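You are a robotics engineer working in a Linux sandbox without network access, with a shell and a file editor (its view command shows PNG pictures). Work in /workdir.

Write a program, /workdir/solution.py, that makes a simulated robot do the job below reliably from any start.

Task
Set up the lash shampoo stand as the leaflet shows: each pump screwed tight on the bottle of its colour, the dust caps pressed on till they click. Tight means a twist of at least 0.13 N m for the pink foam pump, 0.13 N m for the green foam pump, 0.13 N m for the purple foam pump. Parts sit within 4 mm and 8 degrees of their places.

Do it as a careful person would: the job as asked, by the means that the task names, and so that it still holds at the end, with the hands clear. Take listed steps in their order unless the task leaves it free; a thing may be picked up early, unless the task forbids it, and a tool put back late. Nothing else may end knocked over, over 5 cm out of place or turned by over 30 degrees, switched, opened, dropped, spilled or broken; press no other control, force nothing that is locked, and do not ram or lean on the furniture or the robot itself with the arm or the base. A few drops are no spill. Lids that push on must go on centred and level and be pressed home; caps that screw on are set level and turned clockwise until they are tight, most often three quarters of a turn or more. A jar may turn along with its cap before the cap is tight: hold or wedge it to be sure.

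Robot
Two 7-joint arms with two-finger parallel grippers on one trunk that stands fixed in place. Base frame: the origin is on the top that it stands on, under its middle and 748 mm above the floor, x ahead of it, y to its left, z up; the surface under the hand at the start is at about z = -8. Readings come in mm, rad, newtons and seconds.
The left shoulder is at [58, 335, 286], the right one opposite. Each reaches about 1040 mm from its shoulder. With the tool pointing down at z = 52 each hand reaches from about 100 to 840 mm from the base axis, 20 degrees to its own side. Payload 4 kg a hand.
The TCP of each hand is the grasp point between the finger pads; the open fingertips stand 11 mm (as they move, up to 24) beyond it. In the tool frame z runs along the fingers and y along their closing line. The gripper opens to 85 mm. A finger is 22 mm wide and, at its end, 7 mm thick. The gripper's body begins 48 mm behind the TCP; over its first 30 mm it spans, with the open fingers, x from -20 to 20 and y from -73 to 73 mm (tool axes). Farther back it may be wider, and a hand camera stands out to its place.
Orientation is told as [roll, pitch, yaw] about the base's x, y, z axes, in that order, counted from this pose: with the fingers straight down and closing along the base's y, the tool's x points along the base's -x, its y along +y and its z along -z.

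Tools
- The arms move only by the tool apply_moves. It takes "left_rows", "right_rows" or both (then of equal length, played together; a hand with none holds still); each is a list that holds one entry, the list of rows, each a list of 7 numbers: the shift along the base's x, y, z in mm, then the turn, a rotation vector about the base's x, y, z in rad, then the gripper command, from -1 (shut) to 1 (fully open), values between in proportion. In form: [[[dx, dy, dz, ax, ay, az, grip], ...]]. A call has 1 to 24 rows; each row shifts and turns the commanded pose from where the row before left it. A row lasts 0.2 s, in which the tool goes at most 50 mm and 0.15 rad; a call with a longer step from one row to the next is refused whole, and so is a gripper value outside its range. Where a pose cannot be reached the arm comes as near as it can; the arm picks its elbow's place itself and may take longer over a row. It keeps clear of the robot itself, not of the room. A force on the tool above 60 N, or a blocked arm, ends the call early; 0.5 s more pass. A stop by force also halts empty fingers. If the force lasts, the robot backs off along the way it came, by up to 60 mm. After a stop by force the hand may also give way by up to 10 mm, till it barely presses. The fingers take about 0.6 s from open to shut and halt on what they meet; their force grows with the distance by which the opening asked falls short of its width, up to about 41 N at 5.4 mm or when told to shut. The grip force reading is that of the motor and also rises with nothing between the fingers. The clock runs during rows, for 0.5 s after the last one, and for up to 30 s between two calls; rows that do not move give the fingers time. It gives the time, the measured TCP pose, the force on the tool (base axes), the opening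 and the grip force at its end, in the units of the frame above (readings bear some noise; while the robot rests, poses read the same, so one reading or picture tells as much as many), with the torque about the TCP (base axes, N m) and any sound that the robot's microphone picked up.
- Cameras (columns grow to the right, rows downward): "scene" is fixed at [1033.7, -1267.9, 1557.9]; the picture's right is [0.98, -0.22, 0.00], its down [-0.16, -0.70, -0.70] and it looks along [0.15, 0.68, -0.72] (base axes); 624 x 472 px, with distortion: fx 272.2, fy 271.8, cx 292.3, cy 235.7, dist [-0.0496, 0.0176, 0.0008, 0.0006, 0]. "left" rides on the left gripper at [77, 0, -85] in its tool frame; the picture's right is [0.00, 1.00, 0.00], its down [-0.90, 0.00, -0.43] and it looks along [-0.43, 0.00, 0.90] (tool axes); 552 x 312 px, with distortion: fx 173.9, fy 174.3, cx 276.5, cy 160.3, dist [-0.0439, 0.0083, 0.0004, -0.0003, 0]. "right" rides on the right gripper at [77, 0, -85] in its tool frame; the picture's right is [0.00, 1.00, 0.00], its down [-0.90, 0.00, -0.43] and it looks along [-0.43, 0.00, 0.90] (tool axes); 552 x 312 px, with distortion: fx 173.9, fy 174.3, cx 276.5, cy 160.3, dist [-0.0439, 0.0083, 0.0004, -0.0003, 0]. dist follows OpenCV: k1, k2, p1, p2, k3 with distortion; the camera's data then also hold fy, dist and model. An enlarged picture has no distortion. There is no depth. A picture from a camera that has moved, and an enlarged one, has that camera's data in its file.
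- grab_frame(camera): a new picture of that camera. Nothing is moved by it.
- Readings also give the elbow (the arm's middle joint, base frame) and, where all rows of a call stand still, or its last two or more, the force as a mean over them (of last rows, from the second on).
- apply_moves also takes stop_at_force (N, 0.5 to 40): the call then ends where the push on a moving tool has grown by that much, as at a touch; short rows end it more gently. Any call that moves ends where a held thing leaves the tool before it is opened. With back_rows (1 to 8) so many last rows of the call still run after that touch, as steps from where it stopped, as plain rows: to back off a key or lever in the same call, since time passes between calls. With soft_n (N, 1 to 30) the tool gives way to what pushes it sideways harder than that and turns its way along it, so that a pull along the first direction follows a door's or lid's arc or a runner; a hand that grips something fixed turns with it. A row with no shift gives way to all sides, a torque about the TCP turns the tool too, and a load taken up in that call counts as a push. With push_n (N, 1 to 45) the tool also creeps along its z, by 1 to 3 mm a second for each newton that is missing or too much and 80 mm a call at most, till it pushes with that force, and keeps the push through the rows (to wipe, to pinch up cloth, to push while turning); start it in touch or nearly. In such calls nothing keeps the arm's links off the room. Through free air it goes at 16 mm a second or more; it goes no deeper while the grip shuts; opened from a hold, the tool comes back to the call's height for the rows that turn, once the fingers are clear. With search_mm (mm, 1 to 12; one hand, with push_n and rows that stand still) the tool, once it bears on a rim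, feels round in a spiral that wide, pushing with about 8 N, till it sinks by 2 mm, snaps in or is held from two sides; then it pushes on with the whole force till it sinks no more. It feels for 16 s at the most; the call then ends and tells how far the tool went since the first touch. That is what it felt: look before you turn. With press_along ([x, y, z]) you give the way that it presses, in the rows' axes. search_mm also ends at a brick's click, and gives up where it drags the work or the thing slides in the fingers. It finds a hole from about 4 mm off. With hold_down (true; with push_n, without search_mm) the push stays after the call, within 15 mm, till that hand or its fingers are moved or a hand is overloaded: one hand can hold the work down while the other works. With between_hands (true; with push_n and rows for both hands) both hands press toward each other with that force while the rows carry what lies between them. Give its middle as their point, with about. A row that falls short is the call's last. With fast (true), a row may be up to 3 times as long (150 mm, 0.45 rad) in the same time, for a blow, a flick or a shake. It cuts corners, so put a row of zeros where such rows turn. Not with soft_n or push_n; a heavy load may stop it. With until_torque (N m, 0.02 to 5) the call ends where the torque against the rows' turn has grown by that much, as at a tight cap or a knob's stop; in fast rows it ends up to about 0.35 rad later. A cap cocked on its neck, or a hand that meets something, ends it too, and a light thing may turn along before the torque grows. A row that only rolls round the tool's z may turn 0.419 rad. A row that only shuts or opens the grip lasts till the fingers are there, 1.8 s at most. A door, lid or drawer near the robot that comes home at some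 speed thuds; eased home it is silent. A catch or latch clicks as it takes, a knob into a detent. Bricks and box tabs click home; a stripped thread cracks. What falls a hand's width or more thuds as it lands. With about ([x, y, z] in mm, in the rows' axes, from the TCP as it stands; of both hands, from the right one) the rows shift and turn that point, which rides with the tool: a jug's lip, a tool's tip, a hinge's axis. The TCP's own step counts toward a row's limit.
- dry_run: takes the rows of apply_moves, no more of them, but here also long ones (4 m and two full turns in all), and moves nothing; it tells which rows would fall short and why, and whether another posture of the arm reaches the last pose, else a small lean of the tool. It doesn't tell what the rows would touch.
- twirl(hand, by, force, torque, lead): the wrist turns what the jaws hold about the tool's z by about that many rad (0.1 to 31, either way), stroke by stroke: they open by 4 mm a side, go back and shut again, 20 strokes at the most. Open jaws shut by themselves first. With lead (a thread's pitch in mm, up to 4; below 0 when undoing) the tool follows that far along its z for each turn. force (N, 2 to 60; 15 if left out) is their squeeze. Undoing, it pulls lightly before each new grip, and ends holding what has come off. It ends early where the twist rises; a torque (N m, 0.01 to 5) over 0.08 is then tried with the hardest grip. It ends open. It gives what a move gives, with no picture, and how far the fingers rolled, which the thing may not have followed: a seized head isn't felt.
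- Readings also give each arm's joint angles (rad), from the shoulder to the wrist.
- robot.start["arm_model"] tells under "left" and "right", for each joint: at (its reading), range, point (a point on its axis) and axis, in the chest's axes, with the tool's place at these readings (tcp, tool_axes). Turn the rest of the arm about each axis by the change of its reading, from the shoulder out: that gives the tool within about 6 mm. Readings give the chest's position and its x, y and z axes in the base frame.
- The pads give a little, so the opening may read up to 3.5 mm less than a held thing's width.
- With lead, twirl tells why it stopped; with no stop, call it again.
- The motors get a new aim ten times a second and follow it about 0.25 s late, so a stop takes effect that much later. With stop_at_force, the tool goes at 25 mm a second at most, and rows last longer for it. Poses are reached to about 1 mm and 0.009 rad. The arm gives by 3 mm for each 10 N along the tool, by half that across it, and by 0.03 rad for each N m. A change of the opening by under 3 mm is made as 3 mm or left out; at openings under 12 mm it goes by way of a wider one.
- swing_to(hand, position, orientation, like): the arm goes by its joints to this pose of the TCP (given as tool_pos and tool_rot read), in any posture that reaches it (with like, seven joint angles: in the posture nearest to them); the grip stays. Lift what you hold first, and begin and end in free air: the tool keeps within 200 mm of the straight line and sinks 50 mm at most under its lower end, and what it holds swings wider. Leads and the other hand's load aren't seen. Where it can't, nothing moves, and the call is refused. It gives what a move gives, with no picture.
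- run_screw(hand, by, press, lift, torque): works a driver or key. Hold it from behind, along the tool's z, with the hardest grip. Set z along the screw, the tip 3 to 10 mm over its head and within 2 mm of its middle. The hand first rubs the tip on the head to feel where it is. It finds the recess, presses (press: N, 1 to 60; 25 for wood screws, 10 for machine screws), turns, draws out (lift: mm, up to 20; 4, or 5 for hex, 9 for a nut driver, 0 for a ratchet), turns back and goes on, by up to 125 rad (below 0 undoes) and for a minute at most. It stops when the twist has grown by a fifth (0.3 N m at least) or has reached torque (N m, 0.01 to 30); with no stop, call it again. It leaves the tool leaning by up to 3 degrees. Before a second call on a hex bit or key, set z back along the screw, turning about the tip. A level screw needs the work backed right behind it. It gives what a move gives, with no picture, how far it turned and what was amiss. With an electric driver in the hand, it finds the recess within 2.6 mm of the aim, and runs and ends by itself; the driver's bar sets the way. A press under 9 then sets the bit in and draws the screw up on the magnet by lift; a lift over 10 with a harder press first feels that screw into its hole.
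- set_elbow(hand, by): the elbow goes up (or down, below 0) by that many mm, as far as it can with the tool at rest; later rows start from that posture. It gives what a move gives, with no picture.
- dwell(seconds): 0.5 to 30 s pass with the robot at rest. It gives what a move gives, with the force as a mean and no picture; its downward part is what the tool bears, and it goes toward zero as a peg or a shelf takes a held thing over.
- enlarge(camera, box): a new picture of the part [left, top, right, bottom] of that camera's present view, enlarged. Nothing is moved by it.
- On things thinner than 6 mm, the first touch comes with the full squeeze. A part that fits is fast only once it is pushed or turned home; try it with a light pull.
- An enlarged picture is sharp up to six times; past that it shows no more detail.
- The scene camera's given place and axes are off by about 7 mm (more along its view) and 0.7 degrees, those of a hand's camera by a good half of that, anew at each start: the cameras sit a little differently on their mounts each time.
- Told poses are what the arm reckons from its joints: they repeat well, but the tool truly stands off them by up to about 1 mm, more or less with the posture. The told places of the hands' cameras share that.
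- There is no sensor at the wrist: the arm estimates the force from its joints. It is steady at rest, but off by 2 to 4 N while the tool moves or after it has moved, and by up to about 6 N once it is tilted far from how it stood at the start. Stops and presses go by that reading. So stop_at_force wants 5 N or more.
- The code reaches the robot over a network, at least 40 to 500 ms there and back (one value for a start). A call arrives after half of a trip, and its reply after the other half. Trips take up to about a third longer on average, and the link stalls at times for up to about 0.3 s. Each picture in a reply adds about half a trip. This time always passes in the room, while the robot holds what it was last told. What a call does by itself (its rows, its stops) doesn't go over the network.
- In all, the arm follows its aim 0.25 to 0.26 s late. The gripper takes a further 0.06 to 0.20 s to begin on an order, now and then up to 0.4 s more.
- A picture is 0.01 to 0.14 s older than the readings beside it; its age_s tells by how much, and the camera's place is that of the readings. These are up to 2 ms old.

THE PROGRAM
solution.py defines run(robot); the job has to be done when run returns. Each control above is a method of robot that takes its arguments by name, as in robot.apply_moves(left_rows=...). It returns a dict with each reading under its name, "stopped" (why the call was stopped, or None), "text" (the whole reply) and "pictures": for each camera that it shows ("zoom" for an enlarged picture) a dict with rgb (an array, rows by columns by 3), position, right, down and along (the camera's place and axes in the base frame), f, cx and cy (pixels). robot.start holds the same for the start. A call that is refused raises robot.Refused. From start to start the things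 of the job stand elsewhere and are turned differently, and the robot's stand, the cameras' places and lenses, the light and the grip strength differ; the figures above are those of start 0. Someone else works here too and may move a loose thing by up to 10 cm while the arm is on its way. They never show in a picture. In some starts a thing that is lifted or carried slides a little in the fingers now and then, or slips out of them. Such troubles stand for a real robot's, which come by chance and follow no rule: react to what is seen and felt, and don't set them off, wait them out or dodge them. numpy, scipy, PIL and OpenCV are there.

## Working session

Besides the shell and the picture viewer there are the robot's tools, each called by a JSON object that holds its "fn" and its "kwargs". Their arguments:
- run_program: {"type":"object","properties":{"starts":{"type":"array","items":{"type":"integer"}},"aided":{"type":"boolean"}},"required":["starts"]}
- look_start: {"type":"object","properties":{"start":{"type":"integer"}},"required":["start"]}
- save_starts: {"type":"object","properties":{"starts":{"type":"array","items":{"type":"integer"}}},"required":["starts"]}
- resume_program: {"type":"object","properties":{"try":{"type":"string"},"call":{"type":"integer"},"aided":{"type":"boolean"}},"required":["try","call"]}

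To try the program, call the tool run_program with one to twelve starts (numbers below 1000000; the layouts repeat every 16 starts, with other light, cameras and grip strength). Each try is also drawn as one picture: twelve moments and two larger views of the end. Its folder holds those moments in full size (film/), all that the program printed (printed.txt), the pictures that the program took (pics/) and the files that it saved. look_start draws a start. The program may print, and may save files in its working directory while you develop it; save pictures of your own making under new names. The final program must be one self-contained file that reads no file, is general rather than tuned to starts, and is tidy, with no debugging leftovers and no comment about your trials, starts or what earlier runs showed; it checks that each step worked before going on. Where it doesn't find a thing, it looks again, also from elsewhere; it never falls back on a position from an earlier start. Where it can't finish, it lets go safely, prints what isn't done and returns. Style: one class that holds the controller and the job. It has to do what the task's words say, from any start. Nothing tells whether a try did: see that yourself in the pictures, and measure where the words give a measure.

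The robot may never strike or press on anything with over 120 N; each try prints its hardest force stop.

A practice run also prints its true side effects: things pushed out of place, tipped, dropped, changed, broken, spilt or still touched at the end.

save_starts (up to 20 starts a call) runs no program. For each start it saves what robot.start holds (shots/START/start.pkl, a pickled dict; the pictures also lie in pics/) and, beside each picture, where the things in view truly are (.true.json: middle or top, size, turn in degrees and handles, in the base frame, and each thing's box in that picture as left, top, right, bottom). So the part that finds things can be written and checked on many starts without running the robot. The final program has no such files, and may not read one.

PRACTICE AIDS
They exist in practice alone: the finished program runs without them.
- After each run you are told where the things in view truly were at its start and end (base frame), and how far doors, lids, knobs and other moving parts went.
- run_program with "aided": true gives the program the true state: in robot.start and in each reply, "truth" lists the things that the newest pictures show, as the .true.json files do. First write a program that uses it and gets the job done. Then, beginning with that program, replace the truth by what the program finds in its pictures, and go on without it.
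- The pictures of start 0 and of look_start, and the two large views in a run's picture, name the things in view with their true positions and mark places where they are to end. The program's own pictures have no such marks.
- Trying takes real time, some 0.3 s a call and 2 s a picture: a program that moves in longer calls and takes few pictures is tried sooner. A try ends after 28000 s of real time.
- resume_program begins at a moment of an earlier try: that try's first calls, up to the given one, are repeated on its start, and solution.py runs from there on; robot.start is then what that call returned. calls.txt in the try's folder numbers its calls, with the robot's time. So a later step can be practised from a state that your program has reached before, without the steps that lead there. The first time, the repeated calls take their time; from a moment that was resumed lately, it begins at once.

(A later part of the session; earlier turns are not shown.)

```bash
cd /workdir; cat src/10_motion.py src/20_grasp.py
```

```text
    # ------------------------------------------------------------------ robot

    def call(self, control, **arguments):
        reply = getattr(self.robot, control)(**arguments)
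        self.state.update(reply)
        self.clicks += bool(re.search(r"heard:.*(snap|click)", reply["text"]))
        return reply

    def pose(self, hand):
        axes = Rotation.from_euler("xyz", self.state[hand + "_tool_rot"]).as_matrix() @ TOOL_DOWN
        return make_pose(self.state[hand + "_tool_pos"], axes)

    def angles(self, hand):
        return np.array(self.state[hand + "_joint angles"])

    def rows(self, hand, steps):
        grip = float(np.clip(self.opening[hand] / 42.5 - 1, -1, 1))
        return {hand + "_rows": [[[float(v) for v in step] + [grip] for step in steps]]}

    def play(self, hand, steps, **options):
        """Runs rows in as many calls as it takes and returns the last reply."""
        for chunk in np.array_split(np.asarray(steps, float), -(-len(steps) // 24)):
            reply = self.call("apply_moves", **self.rows(hand, chunk), **options)
            if reply["stopped"]:
                break
        self.check_grip(hand)
        if re.search("blocked|passed its limit", reply["stopped"] or ""):
            raise Trouble(f"the {hand} arm met something: {reply['stopped']}")
        return reply

    def check_grip(self, hand):
        held = self.held[hand]
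        if held and self.state[hand + "_opening"] < held.opening - 2.5:
            held.part.seen_at, self.held[hand] = self.pose(hand)[:3, 3], None
            raise Trouble(f"the {self.name(held.part)} slipped out of the fingers")

    @staticmethod
    def name(part):
        return f"{part.colour} {part.kind}" if part.colour else part.kind

    def set_jaws(self, hand, opening):
        self.opening[hand] = float(np.clip(opening, 0, 85))
        self.play(hand, np.zeros((1, 6)))
        return self.state[hand + "_opening"]

    def move(self, hand, goal, stride=40.0, **options):
        """Moves straight to a pose nearby."""
        return self.play(hand, leg(self.pose(hand), goal, stride), **options)

    def lower(self, hand, goal, force=6.0):
        """Moves straight toward a pose till the tool meets something; tells whether it did."""
        for _ in range(4):
            before, idle = self.pose(hand)[:3, 3], np.array(self.state[hand + "_contact_force"])
            stopped = self.move(hand, goal, 10.0, stop_at_force=force)["stopped"]
            pushed = np.dot(idle - self.state[hand + "_contact_force"], unit(goal[:3, 3] - before))
            if pushed > force + 1 or not stopped:
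                return pushed > force + 1
            if norm(self.pose(hand)[:3, 3] - before) < 1.0:
                break
        return True

    def settle(self, hand, goal):
        """Moves to a pose and takes out what the arm misses it by."""
        for _ in range(3):
            self.move(hand, goal, 25.0)
            miss = pose_steps(np.array([self.pose(hand), goal]))[0]
            if norm(miss[:3]) < 0.35 and norm(miss[3:]) < 0.005:
                break

    # ------------------------------------------------------------------ reach and room

    def shoulder(self, hand):
        return np.array(self.state["chest position"]) + (60.0, 330.0 if hand == "left" else -330.0, 0.0)

    def links(self, hand, angles):
        """The joints' points and axes, and the tool's pose, for sets of joint angles."""
        model = self.arm_model[hand]
        moved = make_pose(self.state["chest position"], np.transpose(self.state["chest axes"]))
        points, axes = [], []
        for k, (point, axis) in enumerate(zip(np.array(model["point"]), unit(model["axis"]))):
            turn = turn_matrix(np.multiply.outer(angles[..., k] - model["at"][k], axis))
            moved = moved @ make_pose(point - turn @ point, turn)
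            points.append(transform(moved, [point])[..., 0, :])
            axes.append(moved[..., :3, :3] @ axis)
        return Record(points=np.stack(points, -2), axes=np.stack(axes, -2), elbow=points[3], wrist=points[5],
                      tool=moved @ make_pose(model["tcp"], np.transpose(model["tool_axes"])))

    def posture(self, hand, poses):
        """Roughly, the arm's reach, elbow, wrist and joint angles for tool poses, with the elbow up and out.

        The angles come in two sets, the second with the wrist flipped."""
        side = SIDES[hand]
        wrist = poses[..., :3, 3] - WRIST_TO_TCP * poses[..., :3, 2]
        line = wrist - self.shoulder(hand)
        reach, ahead = norm(line), unit(line)
        along = np.minimum((reach ** 2 + UPPER_ARM ** 2 - FOREARM ** 2) / (2 * reach), UPPER_ARM - 0.5)
        left = unit(np.cross(UP, ahead))
        bulge = unit(np.cross(ahead, left) + ELBOW_OUT * side * left)
        upper = along[..., None] * ahead + np.sqrt(UPPER_ARM ** 2 - along ** 2)[..., None] * bulge
        hinge = np.cross(bulge, ahead)
        upper_axes, fore_axes = (np.stack([np.cross(hinge, link), hinge, link], -1) for link in (unit(upper), unit(line - upper)))
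        flex = np.arccos(np.clip((upper_axes * fore_axes)[..., 2:].sum(-2), -1, 1))
        in_forearm = np.swapaxes(fore_axes, -1, -2) @ poses[..., :3, :3] * (-1, -1, 1)
        angles = np.concatenate([zyz_angles(upper_axes), flex, zyz_angles(in_forearm)], -1)
        flipped = (angles - np.pi * np.sign(angles) * (0, 0, 0, 0, 1, 0, 1)) * (1, 1, 1, 1, 1, -1, 1)
        return Record(reach=reach, elbow=self.shoulder(hand) + upper, wrist=wrist, tool=poses,
                      angles=np.array([angles, flipped]) * (-side, 1, side, 1, side, 1, side))

    def solve(self, hand, pose, angles):
        """The joint angles, near to the given ones, that take the tool to a pose or as near to it as they can."""
        low, high = np.transpose(self.arm_model[hand]["range"])
        for _ in range(12):
            arm = self.links(hand, angles)
            rates = np.hstack([np.cross(arm.axes, arm.tool[:3, 3] - arm.points), 300 * arm.axes])
            miss = pose_steps(np.array([arm.tool, pose]))[0] * (1, 1, 1, 300, 300, 300)
            if norm(miss) < 0.05:
                break
            change = rates @ np.linalg.solve(rates.T @ rates + (40 + 30 * norm(miss)) * np.eye(6), miss)
            angles = np.clip(angles + change / max(1, norm(change) / 0.4), low + (0.02, 0.02, 0.02, 0.15, 0.02, 0.02, 0.02), high - 0.02)
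        return angles

    @staticmethod
    def strain(posture):
        """For either set of angles: zero for an easy posture, rising to one at the joints' ends."""
        azimuth, _, _, _, twist, bend, roll = np.moveaxis(np.abs(posture.angles), -1, 0)
        return functools.reduce(np.maximum, [0, (posture.reach - 670) / 58, (340 - posture.reach) / 75, (azimuth - 2.3) / 0.6,
                                             twist - 1.6, (bend - 1.65) / 0.33, (0.55 - bend) / 0.35, (roll - 2.3) / 0.6])

    def boxes(self, skip):
        return [(pose @ middle, half) for kind, pose in self.fixed.items() if kind not in skip
                for middle, half in fixed_boxes(kind)["floor" in skip and kind.endswith("tray"):]]

    def overhang(self, points):
        """How far points lie outside the stretch of table on which the things of the job stand."""
        corners = np.vstack([transform(pose, half * np.array([(-1, -1, 0), (1, -1, 0), (1, 1, 0), (-1, 1, 0)]))
                             for pose, half in self.boxes(())])
        sides = ConvexHull(corners[:, :2]).equations
        return (points[..., :2] @ sides[:, :2].T + sides[:, 2]).max(-1)

    def gaps(self, points, skip=()):
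        """Distance from points to the nearest thing in the room but for the parts, or named things, to skip."""
        flat = points.reshape(-1, 3)
        if len(flat) == 0:
            return points[..., 0]
        gap = flat[:, 2] - (-np.inf if "floor" in skip else self.table)
        for x, y, top, radius in BODY:
            gap = np.minimum(gap, np.maximum(np.hypot(flat[:, 0] - x, flat[:, 1] - y) - radius, flat[:, 2] - top))
        if self.field is not None:
            cells = np.rint((flat - self.field.origin) / self.field.cell).astype(int)
            inside = np.all((cells >= 0) & (cells < self.field.distance.shape), axis=1)
            gap[inside] = np.minimum(gap[inside], self.field.distance[tuple(cells[inside].T)])
        low = np.flatnonzero(flat[:, 2] < self.table + 380)
        near, near_gap = flat[low], gap[low]
        for pose, half in self.boxes(skip):
            outside = np.abs((near - pose[:3, 3]) @ pose[:3, :3]) - half
            near_gap = np.minimum(near_gap, norm(np.maximum(outside, 0)) + np.minimum(outside.max(1), 0))
        for part in self.parts:
            if part.foot is None or any(part is other for other in skip):
                continue
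            close = np.flatnonzero(norm(near - part.foot) < 210)
            station = (near[close] - part.foot) @ part.axis
            radial = norm(near[close] - part.foot - np.outer(station, part.axis))
            for first, last, radius in SHAPES[part.kind]:
                a, b = np.maximum(first - station, station - last), radial - radius
                distance = np.hypot(np.maximum(a, 0), np.maximum(b, 0)) + np.minimum(np.maximum(a, b), 0)
                near_gap[close] = np.minimum(near_gap[close], distance)
        gap[low] = near_gap
        return gap.reshape(points.shape[:-1])

    def floor_under(self, points):
        """The points of the table, or of a tray on it, under these ones."""
        points = points * (1, 1, 0) + UP * self.table
        return points + np.multiply.outer(self.gaps(points + 3 * UP, self.parts) < 0, TRAY_FLOOR * UP)

    @staticmethod
    def cover(arm, opening, load=None):
        """Middles and radii of spheres round hand, forearm and load (spheres in the tool frame) in each posture.

        The farther a piece is from the fingertips, the more it is asked to keep away."""
        spheres = hand_spheres(opening)
        radii = spheres[:, 3] + np.clip(-spheres[:, 2] - 25, 0, 200) * 0.05
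        if load is not None:
            spheres, radii = np.vstack([spheres, load]), np.r_[radii, load[:, 3]]
        share = np.array([0.15, 0.3, 0.5, 0.75, 1.0])[:, None]
        forearm = arm.wrist[..., None, :] * (1 - share) + arm.elbow[..., None, :] * share
        return np.concatenate([transform(arm.tool, spheres[:, :3]), forearm], -2), np.r_[radii, 60, 60, 65, 65, 70]

    def room(self, arm, opening, skip=(), load=None):
        """The least gap between an arm and the things in the room, in each posture."""
        points, radii = self.cover(arm, opening, load)
        return (self.gaps(points, skip) - radii).min(-1)

    def load(self, hand):
        held = self.held[hand]
        return placed(held.in_hand, part_spheres(held.part.kind)) if held else np.zeros((0, 4))

    # ------------------------------------------------------------------ routes

    def within_reach(self, hand, pose):
        """The pose, shifted level toward or away from the shoulder as far as the arm needs."""
        line = self.posture(hand, pose).wrist - self.shoulder(hand)
        level = norm(line[:2])
        limits = np.sqrt(np.maximum(np.array([330.0, 705.0]) ** 2 - line[2] ** 2, 150.0 ** 2))
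        return shifted(pose, np.r_[line[:2] / level, 0] * (np.clip(level, *limits) - level))

    def clearance(self, hand, arm):
        """Like room, for a hand with its present opening and load, and with the other arm where it now is."""
        other, held = OTHER[hand], self.held[hand]
        in_the_way = self.cover(self.links(other, self.angles(other)), self.state[other + "_opening"], self.load(other))
        opening, load = self.state[hand + "_opening"], self.load(hand)
        sagged = self.gaps(transform(arm.tool, load[:, :3]) - UP * (SAG[held.part.kind] if held else 0)) - load[:, 3]
        return np.min([self.room(arm, opening, load=load), apart(self.cover(arm, opening, load), in_the_way),
                       sagged.min(-1, initial=np.inf)], 0)

    def stops_between(self, hand, first, last):
        """Joint angles, without the first, that cut a swing into short ones whose ends lie in a line."""
        stops = np.linspace(first, last, int(np.abs(last - first)[:6].max() / 1.0) + 2)
        tools = self.links(hand, stops).tool
        line = make_pose(np.linspace(tools[0, :3, 3], tools[-1, :3, 3], len(stops)), tools[:, :3, :3])
        return [self.solve(hand, self.within_reach(hand, pose), angles) for pose, angles in zip(line[1:-1], stops[1:-1])] + [last]

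    def hazard(self, hand, poses):
        """How risky it is to carry the load at each pose: it may graze the table, fall far, or fall off the table."""
        load = self.load(hand)
        height = (transform(poses, load[:, :3])[..., 2] - load[:, 3]).min(-1) - self.table
        return 0.9 + np.abs(height - CARRY_HEIGHT) / 70 + np.maximum(self.overhang(poses[..., :3, 3]) + 70, 0) / 30

    def low_ways(self, hand, joints, shortfall):
        """Corners, as joint angles, of the way that keeps a load lowest and over the table; ever more exactly."""
        ends = self.links(hand, joints).tool[:, :3, 3]
        count = int(max(norm(ends[1] - ends[0]) / 20, np.abs(joints[1] - joints[0]).max() / 0.14)) + 3
        postures, aside = np.linspace(*joints, count), unit(np.cross(UP, ends[1] - ends[0]) + 1e-6)
        nodes = np.array(list(itertools.product(range(count), range(-7, 8), range(-5, 9))))
        places = np.linspace(*ends, count)[nodes[:, 0]] + nodes[:, 1:] @ [22 * aside, 20 * UP]
        arm = self.posture(hand, make_pose(places, self.links(hand, postures).tool[nodes[:, 0], :3, :3]))
        weights = (self.hazard(hand, arm.tool) + np.maximum(shortfall(self.clearance(hand, arm), places) + 7, 0) ** 2 / 12
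                   + 30 * np.maximum(self.strain(arm).min(0) - 0.85, 0))
        a, b = KDTree(nodes).query_pairs(1.8, output_type="ndarray").T
        graph = coo_matrix(((norm(places[a] - places[b]) + 3) * (weights[a] + weights[b]), (a, b)), (len(nodes),) * 2)
        first, *_, last = np.flatnonzero(~nodes[:, 1:].any(1))
        onward, way = csgraph.dijkstra(graph, False, last, return_predecessors=True)[1], [first]
        while way[-1] != last:
            way.append(onward[way[-1]])
        for leeway in (16.0, 9.0, 3.0):
            yield [self.solve(hand, arm.tool[k], postures[nodes[k, 0]]) for k in np.take(way, bends(places[way], leeway))]

    def high_ways(self, hand, joints):
        """Corners, as joint angles, of ever higher ways."""
        ends = self.links(hand, joints).tool
        for lift, back in itertools.product((0, 30, 60, 120, 190, 270), (0, 70)):
            rises = ends[:, 2, 3].max() + lift - ends[:, 2, 3]
            corners = shifted(ends, np.outer(rises, UP) - back * ends[:, :3, 2] * (1, 1, 0))
            yield [self.solve(hand, self.within_reach(hand, corner), angles) for corner, rise, angles in zip(corners, rises, joints) if rise]

    def route(self, hand, goal, then):
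        """The joint angles at the stops of a free way to a pose."""
< truncated lines 257-259 >
...ts.argmin(), 0])])
        ends = self.links(hand, joints).tool[:, :3, 3]
        if norm(ends[1] - goal[:3, 3]) > 3:
            return None
        at_ends, best, best_cost = self.clearance(hand, self.links(hand, joints)) - 1.5, None, np.inf

        def shortfall(gaps, places):
            return np.minimum((at_ends + cdist(places, ends) / 5).min(1), MARGIN - 1.5) - gaps

        ways = itertools.chain([[]], self.low_ways(hand, joints, shortfall) if self.held[hand] else (), self.high_ways(hand, joints))
        for rank, corners in enumerate(ways):
            if rank / 3 >= best_cost:
                break
            stops = [joints[0]]
            for corner in (*corners, joints[1]):
                stops += self.stops_between(hand, stops[-1], corner) if norm(corner - stops[-1]) > 0 else []
            arm = self.links(hand, np.vstack([joints[0]] + [np.linspace(a, b, int(norm(b - a) / 0.03) + 3) for a, b in zip(stops, stops[1:])]))
            gaps, path = self.clearance(hand, arm), arm.tool[:, :3, 3]
            cost = rank / 3 + max(shortfall(gaps, path).max(), 0)
            if self.held[hand]:
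                cost += self.hazard(hand, arm.tool[1:]) @ norm(np.diff(path, axis=0)) / 100
            if gaps.min() >= min(4, *at_ends) and cost < best_cost:
                best, best_cost = stops[1:], cost
        return best

    def can_follow(self, hand, poses):
        """Whether the arm can go straight through these poses from where it is."""
        steps = pose_steps(np.array([self.pose(hand), *poses]))
        return "fall short" not in self.robot.dry_run(**self.rows(hand, steps))["text"]

    def go(self, hand, goal, then=()):
        """Swings an arm to a pose; tells whether it got there and can go on through the poses in 'then'."""
        stops = self.route(hand, goal, then)
        for angles in stops or ():
            pose = self.links(hand, angles).tool
            try:
                reply = self.call("swing_to", hand=hand, position=pose[:3, 3].tolist(), like=angles.tolist(),
                                  orientation=Rotation.from_matrix(pose[:3, :3] @ TOOL_DOWN).as_euler("xyz").tolist())
            except self.robot.Refused:
                return False
            self.check_grip(hand)
            if reply["stopped"]:
                raise Trouble(f"the {hand} arm was stopped on its way: {reply['stopped']}")
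        return stops is not None and (len(then) == 0 or self.can_follow(hand, then))

    def park(self, hand):
        """Takes a hand out to its side, clear of the other one."""
        side = SIDES[hand]
        if hand not in self.parked:
            poses = make_pose([330, side * 520, SAFE_HEIGHT + 20], yaw_matrix(np.radians(np.arange(0, 360, 45))) @ TOOL_DOWN)
            rolls = self.posture(hand, poses).angles[0, :, 6]
            if not any(self.go(hand, pose) for pose in poses[np.argsort(np.abs(rolls - self.angles(hand)[6] / 2))[:3]]):
                raise Trouble(f"the {hand} arm found no way out to its side")
            self.parked.add(hand)

    def travel(self, hand, goal, then=(), opening=None):
        """Like go, with the other hand out of the way; at the end, empty jaws are set to an opening."""
        self.park(OTHER[hand])
        self.parked.discard(hand)
        if not self.go(hand, goal, then):
            self.dead_ends[hand].append(goal)
            return False
        if opening not in (None, self.opening[hand]) and not self.held[hand]:
            self.set_jaws(hand, opening)
        return True

    def effort(self, hand, poses):
        """The largest turn of a joint on the way to each pose."""
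        arm = self.posture(hand, poses)
        return np.choose(self.strain(arm).argmin(0), np.abs(arm.angles - self.angles(hand)).max(-1))

    # ------------------------------------------------------------------ planning grasps

    @staticmethod
    def part_pose(part):
        return make_pose(part.foot, axis_frame(part.axis))

    @staticmethod
    def grip_poses(grip, rolls):
        """Tool poses in a part's frame. The fingers slant from the part's axis, with the camera on either
        side, and meet the axis 'depth' beyond the TCP; at roll 0 the hand stands out along the part's x."""
        z = np.array([-np.sin(grip.slant), 0.0, -np.cos(grip.slant)])
        y = np.array([0.0, grip.side, 0.0])
        pose = make_pose(UP * grip.station - z * grip.depth, np.stack([np.cross(y, z), y, z], -1))
        return make_pose(np.zeros(3), yaw_matrix(rolls)) @ pose

    @staticmethod
    def grips(kind, holds, slants, lying, play=11.0, hands=HANDS):
        """The ways for the hands to grip a part at these holds and slants (degrees).

        Fingers that run along a brush pinch its head, and one that points at the camera can't be seen well.
        On a lying brush, a corner of the pads has to bite beyond its axis."""
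        for hand, (station, width, reluctance), slant, side in itertools.product(hands, holds, np.radians(slants), (1, -1)):
            depths = (10, 15) if kind == "cap" else (16, 21) if lying and width < 25 else (6, 11, 16)
            costs = {depth: 0.08 * depth for depth in (depths if lying else depths[:1])}
            if kind == "brush":
                reluctance += 2.0 * (slant < 0.55) + 0.7 * (side > 0)
                if lying:
                    costs = {fingertip(width) + (11 * abs(np.cos(slant)) - bite) / np.sin(slant): 1 + 4 / bite for bite in (7, 4.5, 3, 1.5)}
            for depth, cost in costs.items():
                yield Record(hand=hand, station=station, width=width, opening=width + play, slant=slant, side=side,
                             depth=depth, cost=reluctance + cost)

    def rate(self, hand, poses, ways, opening, skip, load=None, least=0.8):
        """The cost of standing at each pose and of the straight ways (shifts) to and from it."""
        stops = np.stack([poses] + [shifted(poses, way * share) for way in ways for share in (0.25, 0.6, 1.0)], 1)
        strain = self.strain(self.posture(hand, stops)).max(-1).min(0)
        cost = np.full(len(poses), np.inf)
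        able = np.flatnonzero(strain < 1)
        able = able[self.room(self.posture(hand, poses[able]), opening, skip, load) > least]
        gap = self.room(self.posture(hand, stops[able]), opening, skip, load)
        gap = np.minimum(gap[:, 0], gap[:, 1:].min(1, initial=np.inf) - 1)
        tight = 3 * np.exp(-np.maximum(gap, 0) / 3) + 1.5 * np.exp(-np.maximum(gap, 0) / 12)
        refused = 3 * nearness(poses[able], self.dead_ends[hand], 0.4, 130)
        cost[able] = np.where(gap > least, 2.5 * strain[able] ** 2 + tight + refused, np.inf)
        return cost

    def rate_picks(self, grip, poses, skip):
        return grip.cost + self.rate(grip.hand, poses, [-60 * poses[:, :3, 2]], grip.opening, skip)

    def seat_options(self, hand, kind, in_hand, width, seat):
        """Tool poses that stand a held part on a seat of the stand, and their costs."""
        poses = make_pose(self.seat_pose(seat)[:3, 3], yaw_matrix(np.radians(np.arange(0, 360, 10.0)))) @ np.linalg.inv(in_hand)
        return poses, self.rate(hand, poses, [UP * (SEAT_WAY[kind] + SAG[kind] + MARGIN), -50 * poses[:, :3, 2]], width + 10, [])

    def rate_seating(self, grip, kind, seat):
        in_hand = np.linalg.inv(self.grip_poses(grip, 0.0))
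        return self.seat_options(grip.hand, kind, in_hand, grip.width, seat)[1].min() + 1.2 * grip.slant ** 2

    @staticmethod
    def staleness(part, poses):
        """An added cost for tool poses like those that were of no use with a part."""
        return 4 * nearness(poses, part.tried, 0.35, 25)

    def grasps(self, part, seat=None, play=11.0):
        """Grasps, the best first, by which a part can be put on a seat in one go; with no seat, lifted at all."""
        lying, holds = abs(part.axis[2]) < 0.7, HOLDS[part.kind]
        rolls = np.radians(np.arange(-45, 46, 7.5) if lying else np.arange(0, 360, 15.0))
        if lying:
            slants = range(30, 151, 12) if seat is None else (25, 35, 45, 55, 65, 78, 90)
        else:
            slants = (0, 12, 24, 34, 44, 55) if part.axis[2] > 0 else (125, 135, 145)
        found, seating = [], {}
        for grip in self.grips(part.kind, holds if seat is None else holds[:1], slants, lying, play):
            poses = self.part_pose(part) @ self.grip_poses(grip, rolls)
            costs = self.rate_picks(grip, poses, [part]) + (3 * rolls ** 2 if lying else 0)
            if seat is None:
                costs += 1.5 * np.arccos(np.clip(-poses[:, 2, 2], -1, 1)) ** 2
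            elif np.isfinite(costs).any():
                key = grip.hand, grip.slant, grip.side
                seating[key] = seating[key] if key in seating else self.rate_seating(grip, part.kind, seat)
                costs += seating[key]
            costs += self.staleness(part, poses)
            found += [Record(grip=grip, pose=pose, cost=cost) for pose, cost in zip(poses, costs) if np.isfinite(cost)]
        return sorted(found, key=lambda grasp: grasp.cost)

    def way_out(self, part, grasp):
        """The shifts that draw a gripped part clear of what stands over it; None if it or the fingers would catch."""
        if part.axis[2] > 0.9:
            return [unit(UP + part.axis) * (95 if part.kind == "pump" else 45)]
        hand, width = grasp.grip.hand, grasp.grip.width
        if self.room(self.posture(hand, shifted(grasp.pose, UP * 3)), max(width - 8, 0), [part, "floor"]) < 0:
            return None
        load = placed(np.linalg.inv(grasp.pose) @ self.part_pose(part), part_spheres(part.kind))
        least = min(1.0, self.room(self.posture(hand, shifted(grasp.pose, UP * 6)), width, [part], load) - 1.5)
        best, best_cost = None, np.inf
        for rise, distance in itertools.product((18, 8), (0, 25, 50, 80, 115)):
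            for aside in distance * heading(np.radians(np.arange(0, 360, 30.0 if distance else 360.0))):
                corners = np.array([UP * rise, UP * rise + aside, UP * 85 + aside])
                arm = self.posture(hand, shifted(grasp.pose, np.vstack([np.linspace(a, b, 9) for a, b in zip(corners, corners[1:])])))
                gaps = self.room(arm, width, [part], load)
                cost = distance / 40 + 3 * np.exp(-gaps.min() / 5) + 3 * np.exp(-gaps[9:].min() / 5)
                if gaps.min() > least and cost < best_cost and self.strain(arm).max(-1).min() < 1:
                    best, best_cost = [*corners[:2], UP * (CARRY_HEIGHT + 10) + aside], cost
        return best

    def pushes(self, part):
        """Pushes with the shut fingertips, the best first, that move a part toward free room."""
        spheres = placed(self.part_pose(part), part_spheres(part.kind))
        shifts = np.vstack([length * heading(np.radians(np.arange(0, 360, 20.0))) for length in PUSH_LENGTHS])
        moved = spheres[:, :3] + shifts[:, None, None] * np.linspace(0.25, 1, 4)[:, None, None]
        gaps = np.minimum(self.gaps(moved, [part, "floor"]) - spheres[:, 3], 20)
        headroom = np.minimum(self.gaps(part.seen_at + shifts + UP * 55, [part, "floor"]), 55)
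        gains = (gaps[:, -1].mean(1) + 2 * np.minimum(gaps.min(2), 3).mean(1) + headroom / 2
                 - np.maximum(self.overhang(moved[:, -1]).max(1) + 40, 0) / 3)
        leans = np.vstack([np.zeros(3), 0.5 * heading(np.radians(np.arange(0, 360, 45.0)))]
                          + [lean * heading(np.radians([210, 240, 270, 300, 330])) for lean in (0.85, 1.1)])
        places, found = list(itertools.product(spheres[::-2], (-0.2, 0.4), (0, 12))), []
        for rank, k in enumerate(np.argsort(-gains)):
            way = unit(shifts[k])
            for quarter, hand in itertools.product(range(4), HANDS):
                axes = yaw_matrix(np.arctan2(way[1], way[0])) @ turn_matrix(leans) @ yaw_matrix(quarter * np.pi / 2) @ TOOL_DOWN
                tips = np.array([sphere[:3] + UP * height * sphere[3] - way * (sphere[3] + (14, 10)[quarter % 2] + back)
                                 for sphere, height, back in places])
                poses = make_pose(tips[:, None] - fingertip(0) * axes[:, :, 2] + np.outer(5 * norm(leans) ** 2, way), axes).reshape(-1, 4, 4)
                ways = np.repeat([shifts[k] + way * (back + 3) for _, _, back in places], len(axes), 0)
                costs = np.add.outer([2 * height + back / 6 - sphere[3] / 8 for sphere, height, back in places], 2 * norm(leans)).ravel()
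                costs += self.rate(hand, poses, [-60 * poses[:, :3, 2]], 0.0, []) + self.staleness(part, poses) - gains[k] / 4
                able = np.isfinite(costs)
                costs[able] += self.rate(hand, poses[able], [ways[able]], 0.0, [part])
                found += [Record(hand=hand, pose=poses[i], way=ways[i], cost=costs[i]) for i in np.flatnonzero(np.isfinite(costs))]
            if rank > 5 and len(found) > 20:
                break
        return sorted(found, key=lambda push: push.cost)

    def rest_options(self, hand, seat):
        """Tool poses that set the held part down, first those on a tray nearby from where it goes on well."""
        held = self.held[hand]
        kind, spheres, options = held.part.kind, part_spheres(held.part.kind), []
        spots = self.floor_under(np.array([(x, y, 0) for x in MAP_X[::20] for y in MAP_Y[::20]]))
        spots, yaws = spots[self.overhang(spots) < -55], np.radians(np.arange(0, 360, 22.5))
        spots, yaws = np.repeat(spots, len(yaws), 0), np.tile(yaws, len(spots))
        remoteness = sum(norm(spots[:, :2] - end[:2, 3]) for end in (self.pose(hand), self.fixed["stand"])) / 170
        remoteness += (spots[:, 2] < self.table + 1) * (4.0 if kind in ("bottle", "cap") else 1.0)
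        from_part = np.linalg.inv(held.in_hand)
        from_above = make_pose(np.zeros(3), yaw_matrix(-np.arctan2(-from_part[1, 2], -from_part[0, 2]))) @ from_part
        for rise, reluctance in SET_DOWNS[kind]:
            rests, lying = resting(kind, spots, yaws, rise), abs(rise) < 1
            free = (self.gaps(transform(shifted(rests, UP * 24), spheres[:, :3])) - spheres[:, 3]).min(1) > 15
            poses, costs = rests @ from_above, np.where(free, reluctance + remoteness, np.inf)
            costs[free] += 0.6 * self.rate(hand, poses[free], [UP * 50, -50 * poses[free, :3, 2]], held.width + 10, [])
            keep = np.argsort(costs)[:min(250, np.isfinite(costs).sum())]
            left_so, onward = resting(kind, spots[keep], yaws[keep], np.trunc(rise)), np.full(len(keep), 30.0)
            for grip in self.grips(kind, HOLDS[kind][:1], (40, 55, 78) if lying else (0, 30), lying):
                if len(keep) and np.isfinite(seating := self.rate_seating(grip, kind, seat)):
                    onward = np.minimum(onward, seating + self.rate_picks(grip, left_so @ self.grip_poses(grip, 0.0), []))
            options += zip(costs[keep] + onward, poses[keep])
        return [pose for _, pose in sorted(options, key=lambda option: option[0])]
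```

```bash
cd /workdir; cat src/50_handle.py src/60_job.py
```

```text
    # ------------------------------------------------------------------ handling parts

    def reach_for(self, grasp, then=()):
        """Brings a hand to where it is a straight way from a grasp; tells whether it could."""
        return self.travel(grasp.grip.hand, shifted(grasp.pose, -60 * grasp.pose[:3, 2]), [grasp.pose, *then], grasp.grip.opening)

    def close_on(self, part, grasp, correction):
        """Goes on to a grasp, shifted by a correction, and shuts the fingers on the part; returns their opening."""
        hand, goal = grasp.grip.hand, shifted(grasp.pose, correction)
        part.tried.append(goal)
        self.move(hand, shifted(goal, -30 * goal[:3, 2]))
        if self.lower(hand, goal, 8.0) and norm(self.pose(hand)[:3, 3] - goal[:3, 3]) > 4:
            raise Trouble(f"the fingers met something on their way to the {self.name(part)}")
        self.settle(hand, goal)
        opening = self.set_jaws(hand, grasp.grip.width - SQUEEZE[part.kind])
        if not -3.8 < opening - grasp.grip.width < (3.0 if part.kind == "brush" else 0.75):
            raise Trouble(f"the fingers did not close on the {self.name(part)}")
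        return opening

    def take(self, part, grasps):
        """Picks a part up by the first grasp that the arm can get to; returns the hand, or None."""
        for grasp in distinct(grasps, lambda grasp: grasp.pose, 10):
            hand, way_out = grasp.grip.hand, self.way_out(part, grasp)
            if way_out and self.reach_for(grasp, shifted(grasp.pose, way_out)):
                break
        else:
            return None
        opening = self.close_on(part, grasp, self.confirm(part, hand))
        tool = self.pose(hand)
        in_hand = np.linalg.inv(tool) @ self.part_pose(part)
        axis = unit(in_hand[:3, 2] * (1, 0, 1))
        held_point = (in_hand[:3, 3] + grasp.grip.station * in_hand[:3, 2]) * (1, 0, 1)
        self.held[hand] = Record(part=part, width=grasp.grip.width, opening=opening, tries=0,
                                 in_hand=make_pose(held_point - grasp.grip.station * axis, axis_frame(axis)))
        part.foot, part.seat = None, None
        for way in way_out:
            self.move(hand, shifted(tool, way), 20.0)
        self.check_hold(hand)
        return hand

    def nudge(self, part):
        """Pushes a part that can't be gripped where it lies a little way toward free room."""
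        for push in distinct(self.pushes(part), lambda push: push.pose, 8):
            hand, hover, end = push.hand, shifted(push.pose, -60 * push.pose[:3, 2]), shifted(push.pose, push.way)
            if self.travel(hand, hover, [push.pose, end], 1.0):
                part.tried.append(push.pose)
                if not self.lower(hand, push.pose):
                    self.move(hand, end, 10.0, stop_at_force=7)
                    self.note(part, shifted(self.part_pose(part), 0.7 * (self.pose(hand)[:3, 3] - push.pose[:3, 3])))
                    self.move(hand, push.pose, 15.0)
                self.back_off()
                return self.follow_stand()
        raise Trouble(f"found no way to grip the {self.name(part)}")

    def check_hold(self, hand):
        """Looks at how the held part lies in the fingers; returns by how far its ends have slid."""
        held, tool = self.held[hand], self.pose(hand)
        kind, before = held.part.kind, tool @ held.in_hand
        view = self.look(hand, self.middle(kind, before), 0.55 * SHAPES[kind][-1][1] + 12)
        along, hinge = before[:3, 2], tool[:3, 1]
        across, pivot = np.cross(hinge, along), before[:3, 3] + self.held_station(hand) * along
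        give, proof = (0.15, 0.11) if kind == "brush" else (1.0, 0.07)
        sliding = np.array([[*along, 0, 0, 0], [*(give * across), 0, 0, 0],
                            0.02 * np.r_[np.cross(hinge, self.middle(kind, before) - pivot), hinge]])
        play = np.array([[*(0.4 * hinge), 0, 0, 0], [0, 0, 0, *(0.004 * across)]])
        kept, score = self.fit(kind, before, [view], np.vstack([0.4 * sliding, play]), ["load"], (1.0, 0.5))
        shifts = [give * out * tool[:3, 2] for out in (-6, 0, 6, 12)]
        shifts += [slide * along for slide in (-40, -32, -24, -16, -8, 8, 16, 24) if abs(slide) < 1.5 * SAG[kind] + 9]
        guesses = [twisted(kept, np.r_[shift, turn * hinge], pivot - shift) for shift in shifts for turn in (-0.4, -0.2, 0, 0.2, 0.4)]
        slid, slid_score = max((self.fit(kind, guess, [view], np.vstack([3 * sliding, play]), ["load"]) for guess in guesses),
                               key=lambda result: result[1])
        pose = slid if slid_score > max(1.15 * score, score + proof, SEEN) else kept
        held.in_hand = np.linalg.inv(tool) @ pose
        ends = [(0, 0, 0), (0, 0, SHAPES[kind][-1][1])]
        return norm(transform(pose, ends) - transform(before, ends)).max()

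    def held_station(self, hand):
        """The station of the held part that lies between the pads."""
        return transform(np.linalg.inv(self.held[hand].in_hand), [(0, 0, 12)])[0, 2]

    def let_go(self, hand):
        """Opens the fingers where the held part stands, and draws the hand back."""
        held, self.held[hand] = self.held[hand], None
        pose = self.pose(hand)
        self.note(held.part, pose @ held.in_hand)
        held.part.tried = []
        self.set_jaws(hand, held.width + 10)
        self.move(hand, shifted(pose, -20 * pose[:3, 2]), 10.0)
        self.move(hand, shifted(pose, -55 * pose[:3, 2]))

    def set_down(self, hand, seat):
        """Sets the held part on a tray so that it can be taken by a better grasp."""
        for pose in distinct(self.rest_options(hand, seat), lambda pose: pose, 12):
            if self.travel(hand, shifted(pose, UP * 50), [pose]):
                self.check_hold(hand)
                self.move(hand, shifted(pose, UP * 15))
                self.lower(hand, shifted(pose, -UP * 8))
                return self.let_go(hand)
        raise Trouble(f"found no place to set the {self.name(self.held[hand].part)} down")

    def upright_over(self, hand, seat):
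        """The pose, nearest to the hand's own, in which the held part stands on a seat."""
        part = self.pose(hand) @ self.held[hand].in_hand
        lean = np.cross(part[:3, 2], UP)
        axes = turn_matrix(unit(lean) * np.arctan2(norm(lean), part[2, 2])) @ part[:3, :3]
        return make_pose(self.seat_pose(seat)[:3, 3], axes) @ np.linalg.inv(self.held[hand].in_hand)

    def carry(self, hand, seat):
        """Brings the held part upright over its seat; tells whether the arm can."""
        held = self.held[hand]
        rise = UP * (SEAT_WAY[held.part.kind] + SAG[held.part.kind] + MARGIN)
        for tries in range(4):
            self.seek_stand(hand)
            poses, costs = self.seat_options(hand, held.part.kind, held.in_hand, held.width, seat)
            costs += 0.15 * self.effort(hand, poses)
            options = poses[np.argsort(costs)[:np.isfinite(costs).sum()]]
            if not any(self.travel(hand, shifted(pose, rise), [pose]) for pose in distinct(options, lambda pose: pose, 8)):
                return False
            if max(self.check_hold(hand), self.check_stand(hand)) < 4 and (tries or not self.stand_in_doubt):
                break
        return True

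    def insert(self, hand, seat):
        """Lowers the held part onto its seat. Where it meets a rim, it feels round for the opening, mostly in
        the direction in which the pads leave the part free to tilt."""
        held = self.held[hand]
        kind, goal = held.part.kind, self.upright_over(hand, seat)
        step, stretch = FEELING[kind]
        cells = sorted(itertools.product(range(-7, 8), range(-2, 3)), key=lambda cell: np.hypot(cell[0] / stretch, cell[1]))
        offsets = np.array(cells[:25]) @ [step * np.cross(goal[:3, 1], UP), 0.75 * step * goal[:3, 1]]
        height = SEAT_WAY[kind] + 8
        for taps, offset in enumerate(offsets):
            self.settle(hand, shifted(goal, offset + UP * height))
            if not self.lower(hand, shifted(goal, offset - UP * 9)):
                raise Trouble(f"the {self.name(held.part)} met nothing where its seat should be")
            height = self.pose(hand)[2, 3] - goal[2, 3]
            if height < (6 if taps < 4 else min(SEAT_WAY[kind] - 10, 25)):
                return
            height += 4
            self.move(hand, shifted(self.pose(hand), UP * 4))
            if taps % 6 == 0 and max(self.check_hold(hand), self.check_stand(hand)) > 4:
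                raise Trouble(f"the {self.name(held.part)} or the stand has shifted")
            if kind == "cap" and taps == 6:
                held.in_hand = held.in_hand @ CAP_FLIP
                raise Trouble("the cap seems to be upside down")
        raise Trouble(f"the {self.name(held.part)} did not go in")

    def withdraw(self, hand):
        """Takes a hand out from among the things by the freer way, or by the other one where that is barred."""
        held = self.held[hand]
        if not held and self.state[hand + "_opening"] > self.opening[hand] + 2:
            self.set_jaws(hand, self.state[hand + "_opening"] + 9)
        pose = self.pose(hand)
        ways = [UP * 100, UP * 50] if held else [-65 * pose[:3, 2], UP * 65]
        costs = [self.rate(hand, shifted(pose, way / 2)[None], [way / 2], self.opening[hand], [], self.load(hand), -50)[0] for way in ways]
        for k in np.argsort(np.add(costs, (0, 2))):
            with contextlib.suppress(Trouble):
                return self.move(hand, shifted(pose, ways[k]), 20.0)

    def back_off(self):
        """Takes both hands out from among the things, the upper one first."""
        for hand in sorted(HANDS, key=lambda hand: -self.pose(hand)[2, 3]):
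            with contextlib.suppress(Trouble, self.robot.Refused):
                height = self.pose(hand)[2, 3]
                if height < SAFE_HEIGHT - 40:
                    self.withdraw(hand)
                if not self.parked and not self.held[hand] and self.pose(OTHER[hand])[2, 3] < height and self.fixed:
                    self.park(hand)

    def pick_up(self, part, seat):
        """Takes a part, if it can by a grasp that also serves to seat it; returns the hand, or None."""
        direct = self.grasps(part, seat)
        return (self.take(part, [grasp for grasp in direct if grasp.cost < 9]) or self.take(part, self.grasps(part))
                or self.take(part, direct) or self.take(part, self.grasps(part, play=5.0)))

    def holder(self, part):
        return next((hand for hand in HANDS if self.held[hand] and self.held[hand].part is part), None)

    def bring(self, part):
        """Puts a part on its seat, with a change of grip where that is needed, and sees that it is there."""
        for _ in range(6):
            if not self.holder(part):
                self.locate(part)
                for other in [other for other in self.parts if other.in_doubt]:
                    with contextlib.suppress(Trouble):
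                        self.locate(other, everywhere=False)
                if self.is_on(part, self.seat_for(part)):
                    return
                if not self.pick_up(part, self.seat_for(part)):
                    self.nudge(part)
                    continue
            hand, seat = self.holder(part), self.seat_for(part)
            self.held[hand].tries += 1
            well_held = abs(self.held_station(hand) - HOLDS[part.kind][0][0]) < 20
            if self.held[hand].tries <= 2 and well_held and self.carry(hand, seat):
                self.insert(hand, seat)
                self.let_go(hand)
            else:
                self.set_down(hand, seat)
        raise Trouble(f"the {self.name(part)} does not sit in its place")

    def is_on(self, part, seat, leeway=7.0):
        """Whether a part stands on a seat; if so, it is taken to go with the stand from now on."""
        def miss():
            return transform(np.linalg.inv(self.fixed["stand"]), [part.seen_at])[0] - self.middle(part.kind, make_pose(seat, np.eye(3)))

        part.seat = None
        if part.axis[2] > 0.99 and abs(miss()[2]) < leeway:
            if 2 < norm(miss()[:2]) < 110:
                self.follow_stand()
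            if norm(miss()[:2]) < 4.5:
                self.note_seated(part, seat)
        return part.seat is not None

    # ------------------------------------------------------------------ making parts fast

    @staticmethod
    def poses_over(part, station):
        """Upright tool poses at a station of a seated part, in steps of ten degrees clockwise."""
        return make_pose(part.foot + UP * station, yaw_matrix(-np.radians(np.arange(0, 360, 10))) @ TOOL_DOWN)

    def teams(self, pump, bottle):
        """Ways to turn a pump, the best first: a hand, its arc, and a grasp of the other hand on the bottle, if any."""
        turns, found = self.poses_over(pump, COLLAR_TOP + fingertip(SHOULDER_WIDTH) - THREAD_TRAVEL), []

        def add(hand, costs, grasp, extra):
            for count in (4, 6, 9, 13, 19, 25):
                arcs = np.add.outer(np.arange(len(turns)), np.arange(count)) % len(turns)
                arc = arcs[costs[arcs].mean(1).argmin()]
                found.append(Record(hand=hand, arc=turns[arc], grasp=grasp, cost=extra + costs[arc].mean() + 12 / count))

        for hand in HANDS:
            costs = self.rate(hand, turns, [UP * 55], SHOULDER_WIDTH + 14, [pump, bottle])
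            covers = self.cover(self.posture(hand, shifted(turns[:, None], np.outer((0, 25, 55), UP))), SHOULDER_WIDTH + 14)
            add(hand, costs, None, 20 - 4 * pump.failures)
            for grip in self.grips("bottle", BRACING_HOLDS, range(46, 89, 6), True, 9.0, [OTHER[hand]]):
                poses = self.part_pose(bottle) @ self.grip_poses(grip, np.radians(np.arange(0, 360, 7.5)))
                for pose, cost in zip(poses, self.rate_picks(grip, poses, [bottle]) + self.staleness(bottle, poses)):
                    if np.isfinite(cost):
                        gaps = apart(covers, self.cover(self.posture(grip.hand, pose), grip.width)).min(1)
                        add(hand, costs + np.where(gaps > 2, 3 * np.exp(-gaps / 15), np.inf), Record(grip=grip, pose=pose), cost)
        return sorted((team for team in found if np.isfinite(team.cost)), key=lambda team: team.cost)

    def team_up(self, pump):
        """Has one hand hold a pump's bottle, if that can be done, and brings the other one over the pump."""
        bottle = next(part for part in self.parts if (part.kind, part.colour) == ("bottle", pump.colour))
        for team in distinct(self.teams(pump, bottle), lambda team: team.grasp.pose if team.grasp else team.arc[0], 8):
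            if team.grasp is None:
                self.park(OTHER[team.hand])
            elif self.reach_for(team.grasp):
                self.close_on(bottle, team.grasp, self.confirm(pump, team.grasp.grip.hand))
            else:
                continue
            self.parked.discard(team.hand)
            team.arc = shifted(team.arc, (pump.foot - team.arc[0, :3, 3]) * (1, 1, 0))
            if self.go(team.hand, shifted(team.arc[0], UP * 55), [*team.arc[::3], team.arc[-1]]):
                return team
            break
        raise Trouble(f"no hand gets over the {self.name(pump)}")

    def roll(self, hand, angle, pace, **options):
        """Turns an upright hand clockwise by an angle."""
        count = max(int(np.ceil(abs(angle) / pace)), 1)
        return self.play(hand, [(0, 0, 0, 0, 0, -angle / count)] * count, **options)

    def felt_twist(self, hand, **options):
        """The mean reading of the twist against a hand over a few small clockwise steps."""
        return np.mean([self.roll(hand, 0.05, 0.05, **options)[hand + "_moment"][2] for _ in range(7)][2:])

    def grip_shoulder(self, hand, pose):
        """Shuts the fingers on a pump's shoulder, just over its collar."""
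        for tries in range(5):
            self.settle(hand, pose)
            width = self.set_jaws(hand, SHOULDER_WIDTH - 7)
            if -1 - tries / 2 < width - SHOULDER_WIDTH < 2:
                return
            self.set_jaws(hand, SHOULDER_WIDTH + 14)
            pose = shifted(pose, UP * (1.5 if width > SHOULDER_WIDTH else -2.0))
        raise Trouble("the fingers did not find the pump's shoulder")

    def tighten(self, team):
        """Turns a pump stroke by stroke till it resists; returns the twist that it then bears."""
        hand, start, stroke = team.hand, shifted(team.arc[0], UP * (THREAD_TRAVEL + 1)), np.radians(10) * (len(team.arc) - 1)
        push, enough = (SCREW_PUSH, 2 * TIGHT_TWIST) if team.grasp else (JAM_PUSH, 1.2 * TIGHT_TWIST)
        self.opening[hand] = SHOULDER_WIDTH + 14
        self.move(hand, shifted(start, UP * 32))
        self.lower(hand, start, 8.0)
        turns, twist, stalled = 0.0, 0.0, False
        while twist < enough and turns < 2 * THREAD_TURNS + stalled:
            idle = self.felt_twist(hand) if stalled else None
            self.grip_shoulder(hand, start)
            self.play(hand, np.zeros((3, 6)), push_n=push)
            if stalled:
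                twist, stalled = self.felt_twist(hand, push_n=push) - idle, False
            else:
                stalled = bool(self.roll(hand, stroke, 0.2, push_n=push, until_torque=0.35)["stopped"]) or turns > THREAD_TURNS
            start[2, 3] = min(start[2, 3], self.pose(hand)[2, 3])
            back = (pose_steps(np.array([self.pose(hand), start]))[0, 5] + 0.5) % (2 * np.pi) - 0.5
            turns += max(back, 0.3) / (2 * np.pi)
            self.play(hand, np.zeros((3, 6)), push_n=2)
            self.set_jaws(hand, SHOULDER_WIDTH + 14)
            if twist < enough:
                self.roll(hand, -back, 0.4)
        return twist

    def screw(self, pump):
        """Screws a pump on, and checks its twist and how deep it sits."""
        twist = self.tighten(self.team_up(pump))
        self.back_off()
        if twist < TIGHT_TWIST:
            raise Trouble(f"the {self.name(pump)} did not come tight")
        seat = np.r_[pump.seat[:2], SEAT_HEIGHT["pump"] - THREAD_TRAVEL]
        self.note_seated(pump, seat + UP)
        self.locate(pump)
        if not self.is_on(pump, seat, 3.0):
            raise Trouble(f"the {self.name(pump)} is tight but not all the way down")

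    def press_home(self, cap):
        """Presses on a cap with the fingertips till it clicks or sits at the height of one that has."""
        poses = self.poses_over(cap, SHAPES["cap"][-1][1] + fingertip(14.0))
        options = [Record(hand=hand, pose=pose, cost=cost + (hand in self.parked)) for hand in HANDS for pose, cost in
                   zip(poses, self.rate(hand, poses, [UP * 50], 25.0, [cap]) + 0.3 * self.effort(hand, poses)) if np.isfinite(cost)]
        for option in distinct(sorted(options, key=lambda option: option.cost), lambda option: option.pose, 8):
            hand, home = option.hand, option.pose
            if self.travel(hand, shifted(home, UP * 50), [home], 85.0):
                break
        else:
            raise Trouble("no hand gets over the cap")
        if self.check_stand(hand) > 8:
            raise Trouble("the stand has moved")
        home = shifted(home, (cap.foot - home[:3, 3]) * (1, 1, 0))
        clicks, self.opening[hand] = self.clicks, 14.0
        self.settle(hand, shifted(home, UP * 14))
        if self.lower(hand, shifted(home, -UP * 9)) and self.pose(hand)[2, 3] < home[2, 3] + 9:
            self.play(hand, np.zeros((8, 6)), push_n=CAP_PUSH)
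            cap.fast = self.clicks > clicks or abs(self.pose(hand)[2, 3] - home[2, 3]) < 1.5
            self.play(hand, np.zeros((4, 6)), push_n=2)
        self.move(hand, shifted(home, UP * 50))
        if not cap.fast:
            raise Trouble("the cap did not click")

    # ------------------------------------------------------------------ the job

    def install(self, part):
        clicks = self.clicks
        self.bring(part)
        if part.kind == "pump":
            self.screw(part)
        elif part.kind == "cap" and self.clicks == clicks:
            self.press_home(part)
        part.fast, self.dead_ends = True, {hand: [] for hand in HANDS}

    def difficulty(self, part):
        if self.holder(part):
            return -100.0
        grasps = self.grasps(part, self.seat_for(part)) if part.foot is not None else []
        return (grasps[0].cost if grasps else 12.0) + 5 * max(part.failures - 2, 0) - 20 * (part.foot is None)

    def attempt(self, step, *arguments):
        """Runs a step and tells whether it worked; if not, the hands are drawn clear."""
        try:
            step(*arguments)
            return True
        except (Trouble, self.robot.Refused) as trouble:
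            print(f"Setback: {trouble}.")
            self.back_off()
            return False

    def install_all(self):
        """Installs the parts kind by kind, the easiest of each first; tells whether all are done."""
        for kind in ("bottle", "pump", "cap", "brush"):
            while pending := [part for part in self.parts if part.kind == kind and not part.fast]:
                part = min(pending, key=self.difficulty) if len(pending) > 1 else pending[0]
                part.failures += not self.attempt(self.install, part)
                if part.failures >= ATTEMPTS:
                    return False
        return True

    def review(self):
        """Looks the finished stand over; a cap or brush that is not seen in its place is still to do."""
        views = self.close_views(self.fixed["stand"][:3, 3] + 70 * UP, 240, 115, 3)
        for part in self.parts:
            if not part.colour:
                part.fast = self.recognise(part, self.part_pose(part), views, 2.0) > SEEN and self.is_on(part, part.seat)

    def clear_hand(self, hand):
        """Sets down what a hand still holds, right under it if no better place can be reached, and parks it."""
        if self.held[hand]:
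            self.attempt(self.set_down, hand, self.seat_for(self.held[hand].part))
        if self.held[hand]:
            self.lower(hand, shifted(self.pose(hand), UP * (self.table - self.pose(hand)[2, 3])))
            self.let_go(hand)
        self.park(hand)

    def run(self):
        if any(self.attempt(self.get_bearings) for _ in range(3)) and self.install_all():
            self.attempt(self.review)
            self.install_all()
        for hand in sorted(HANDS, key=lambda hand: self.held[hand] is None):
            any(self.attempt(self.clear_hand, hand) for _ in range(2))
        undone = [self.name(part) for part in self.parts if not part.fast]
        print(f"Not done: {', '.join(undone)}." if undone else "The stand is set up.")


def run(robot):
    LashStandJob(robot).run()
```

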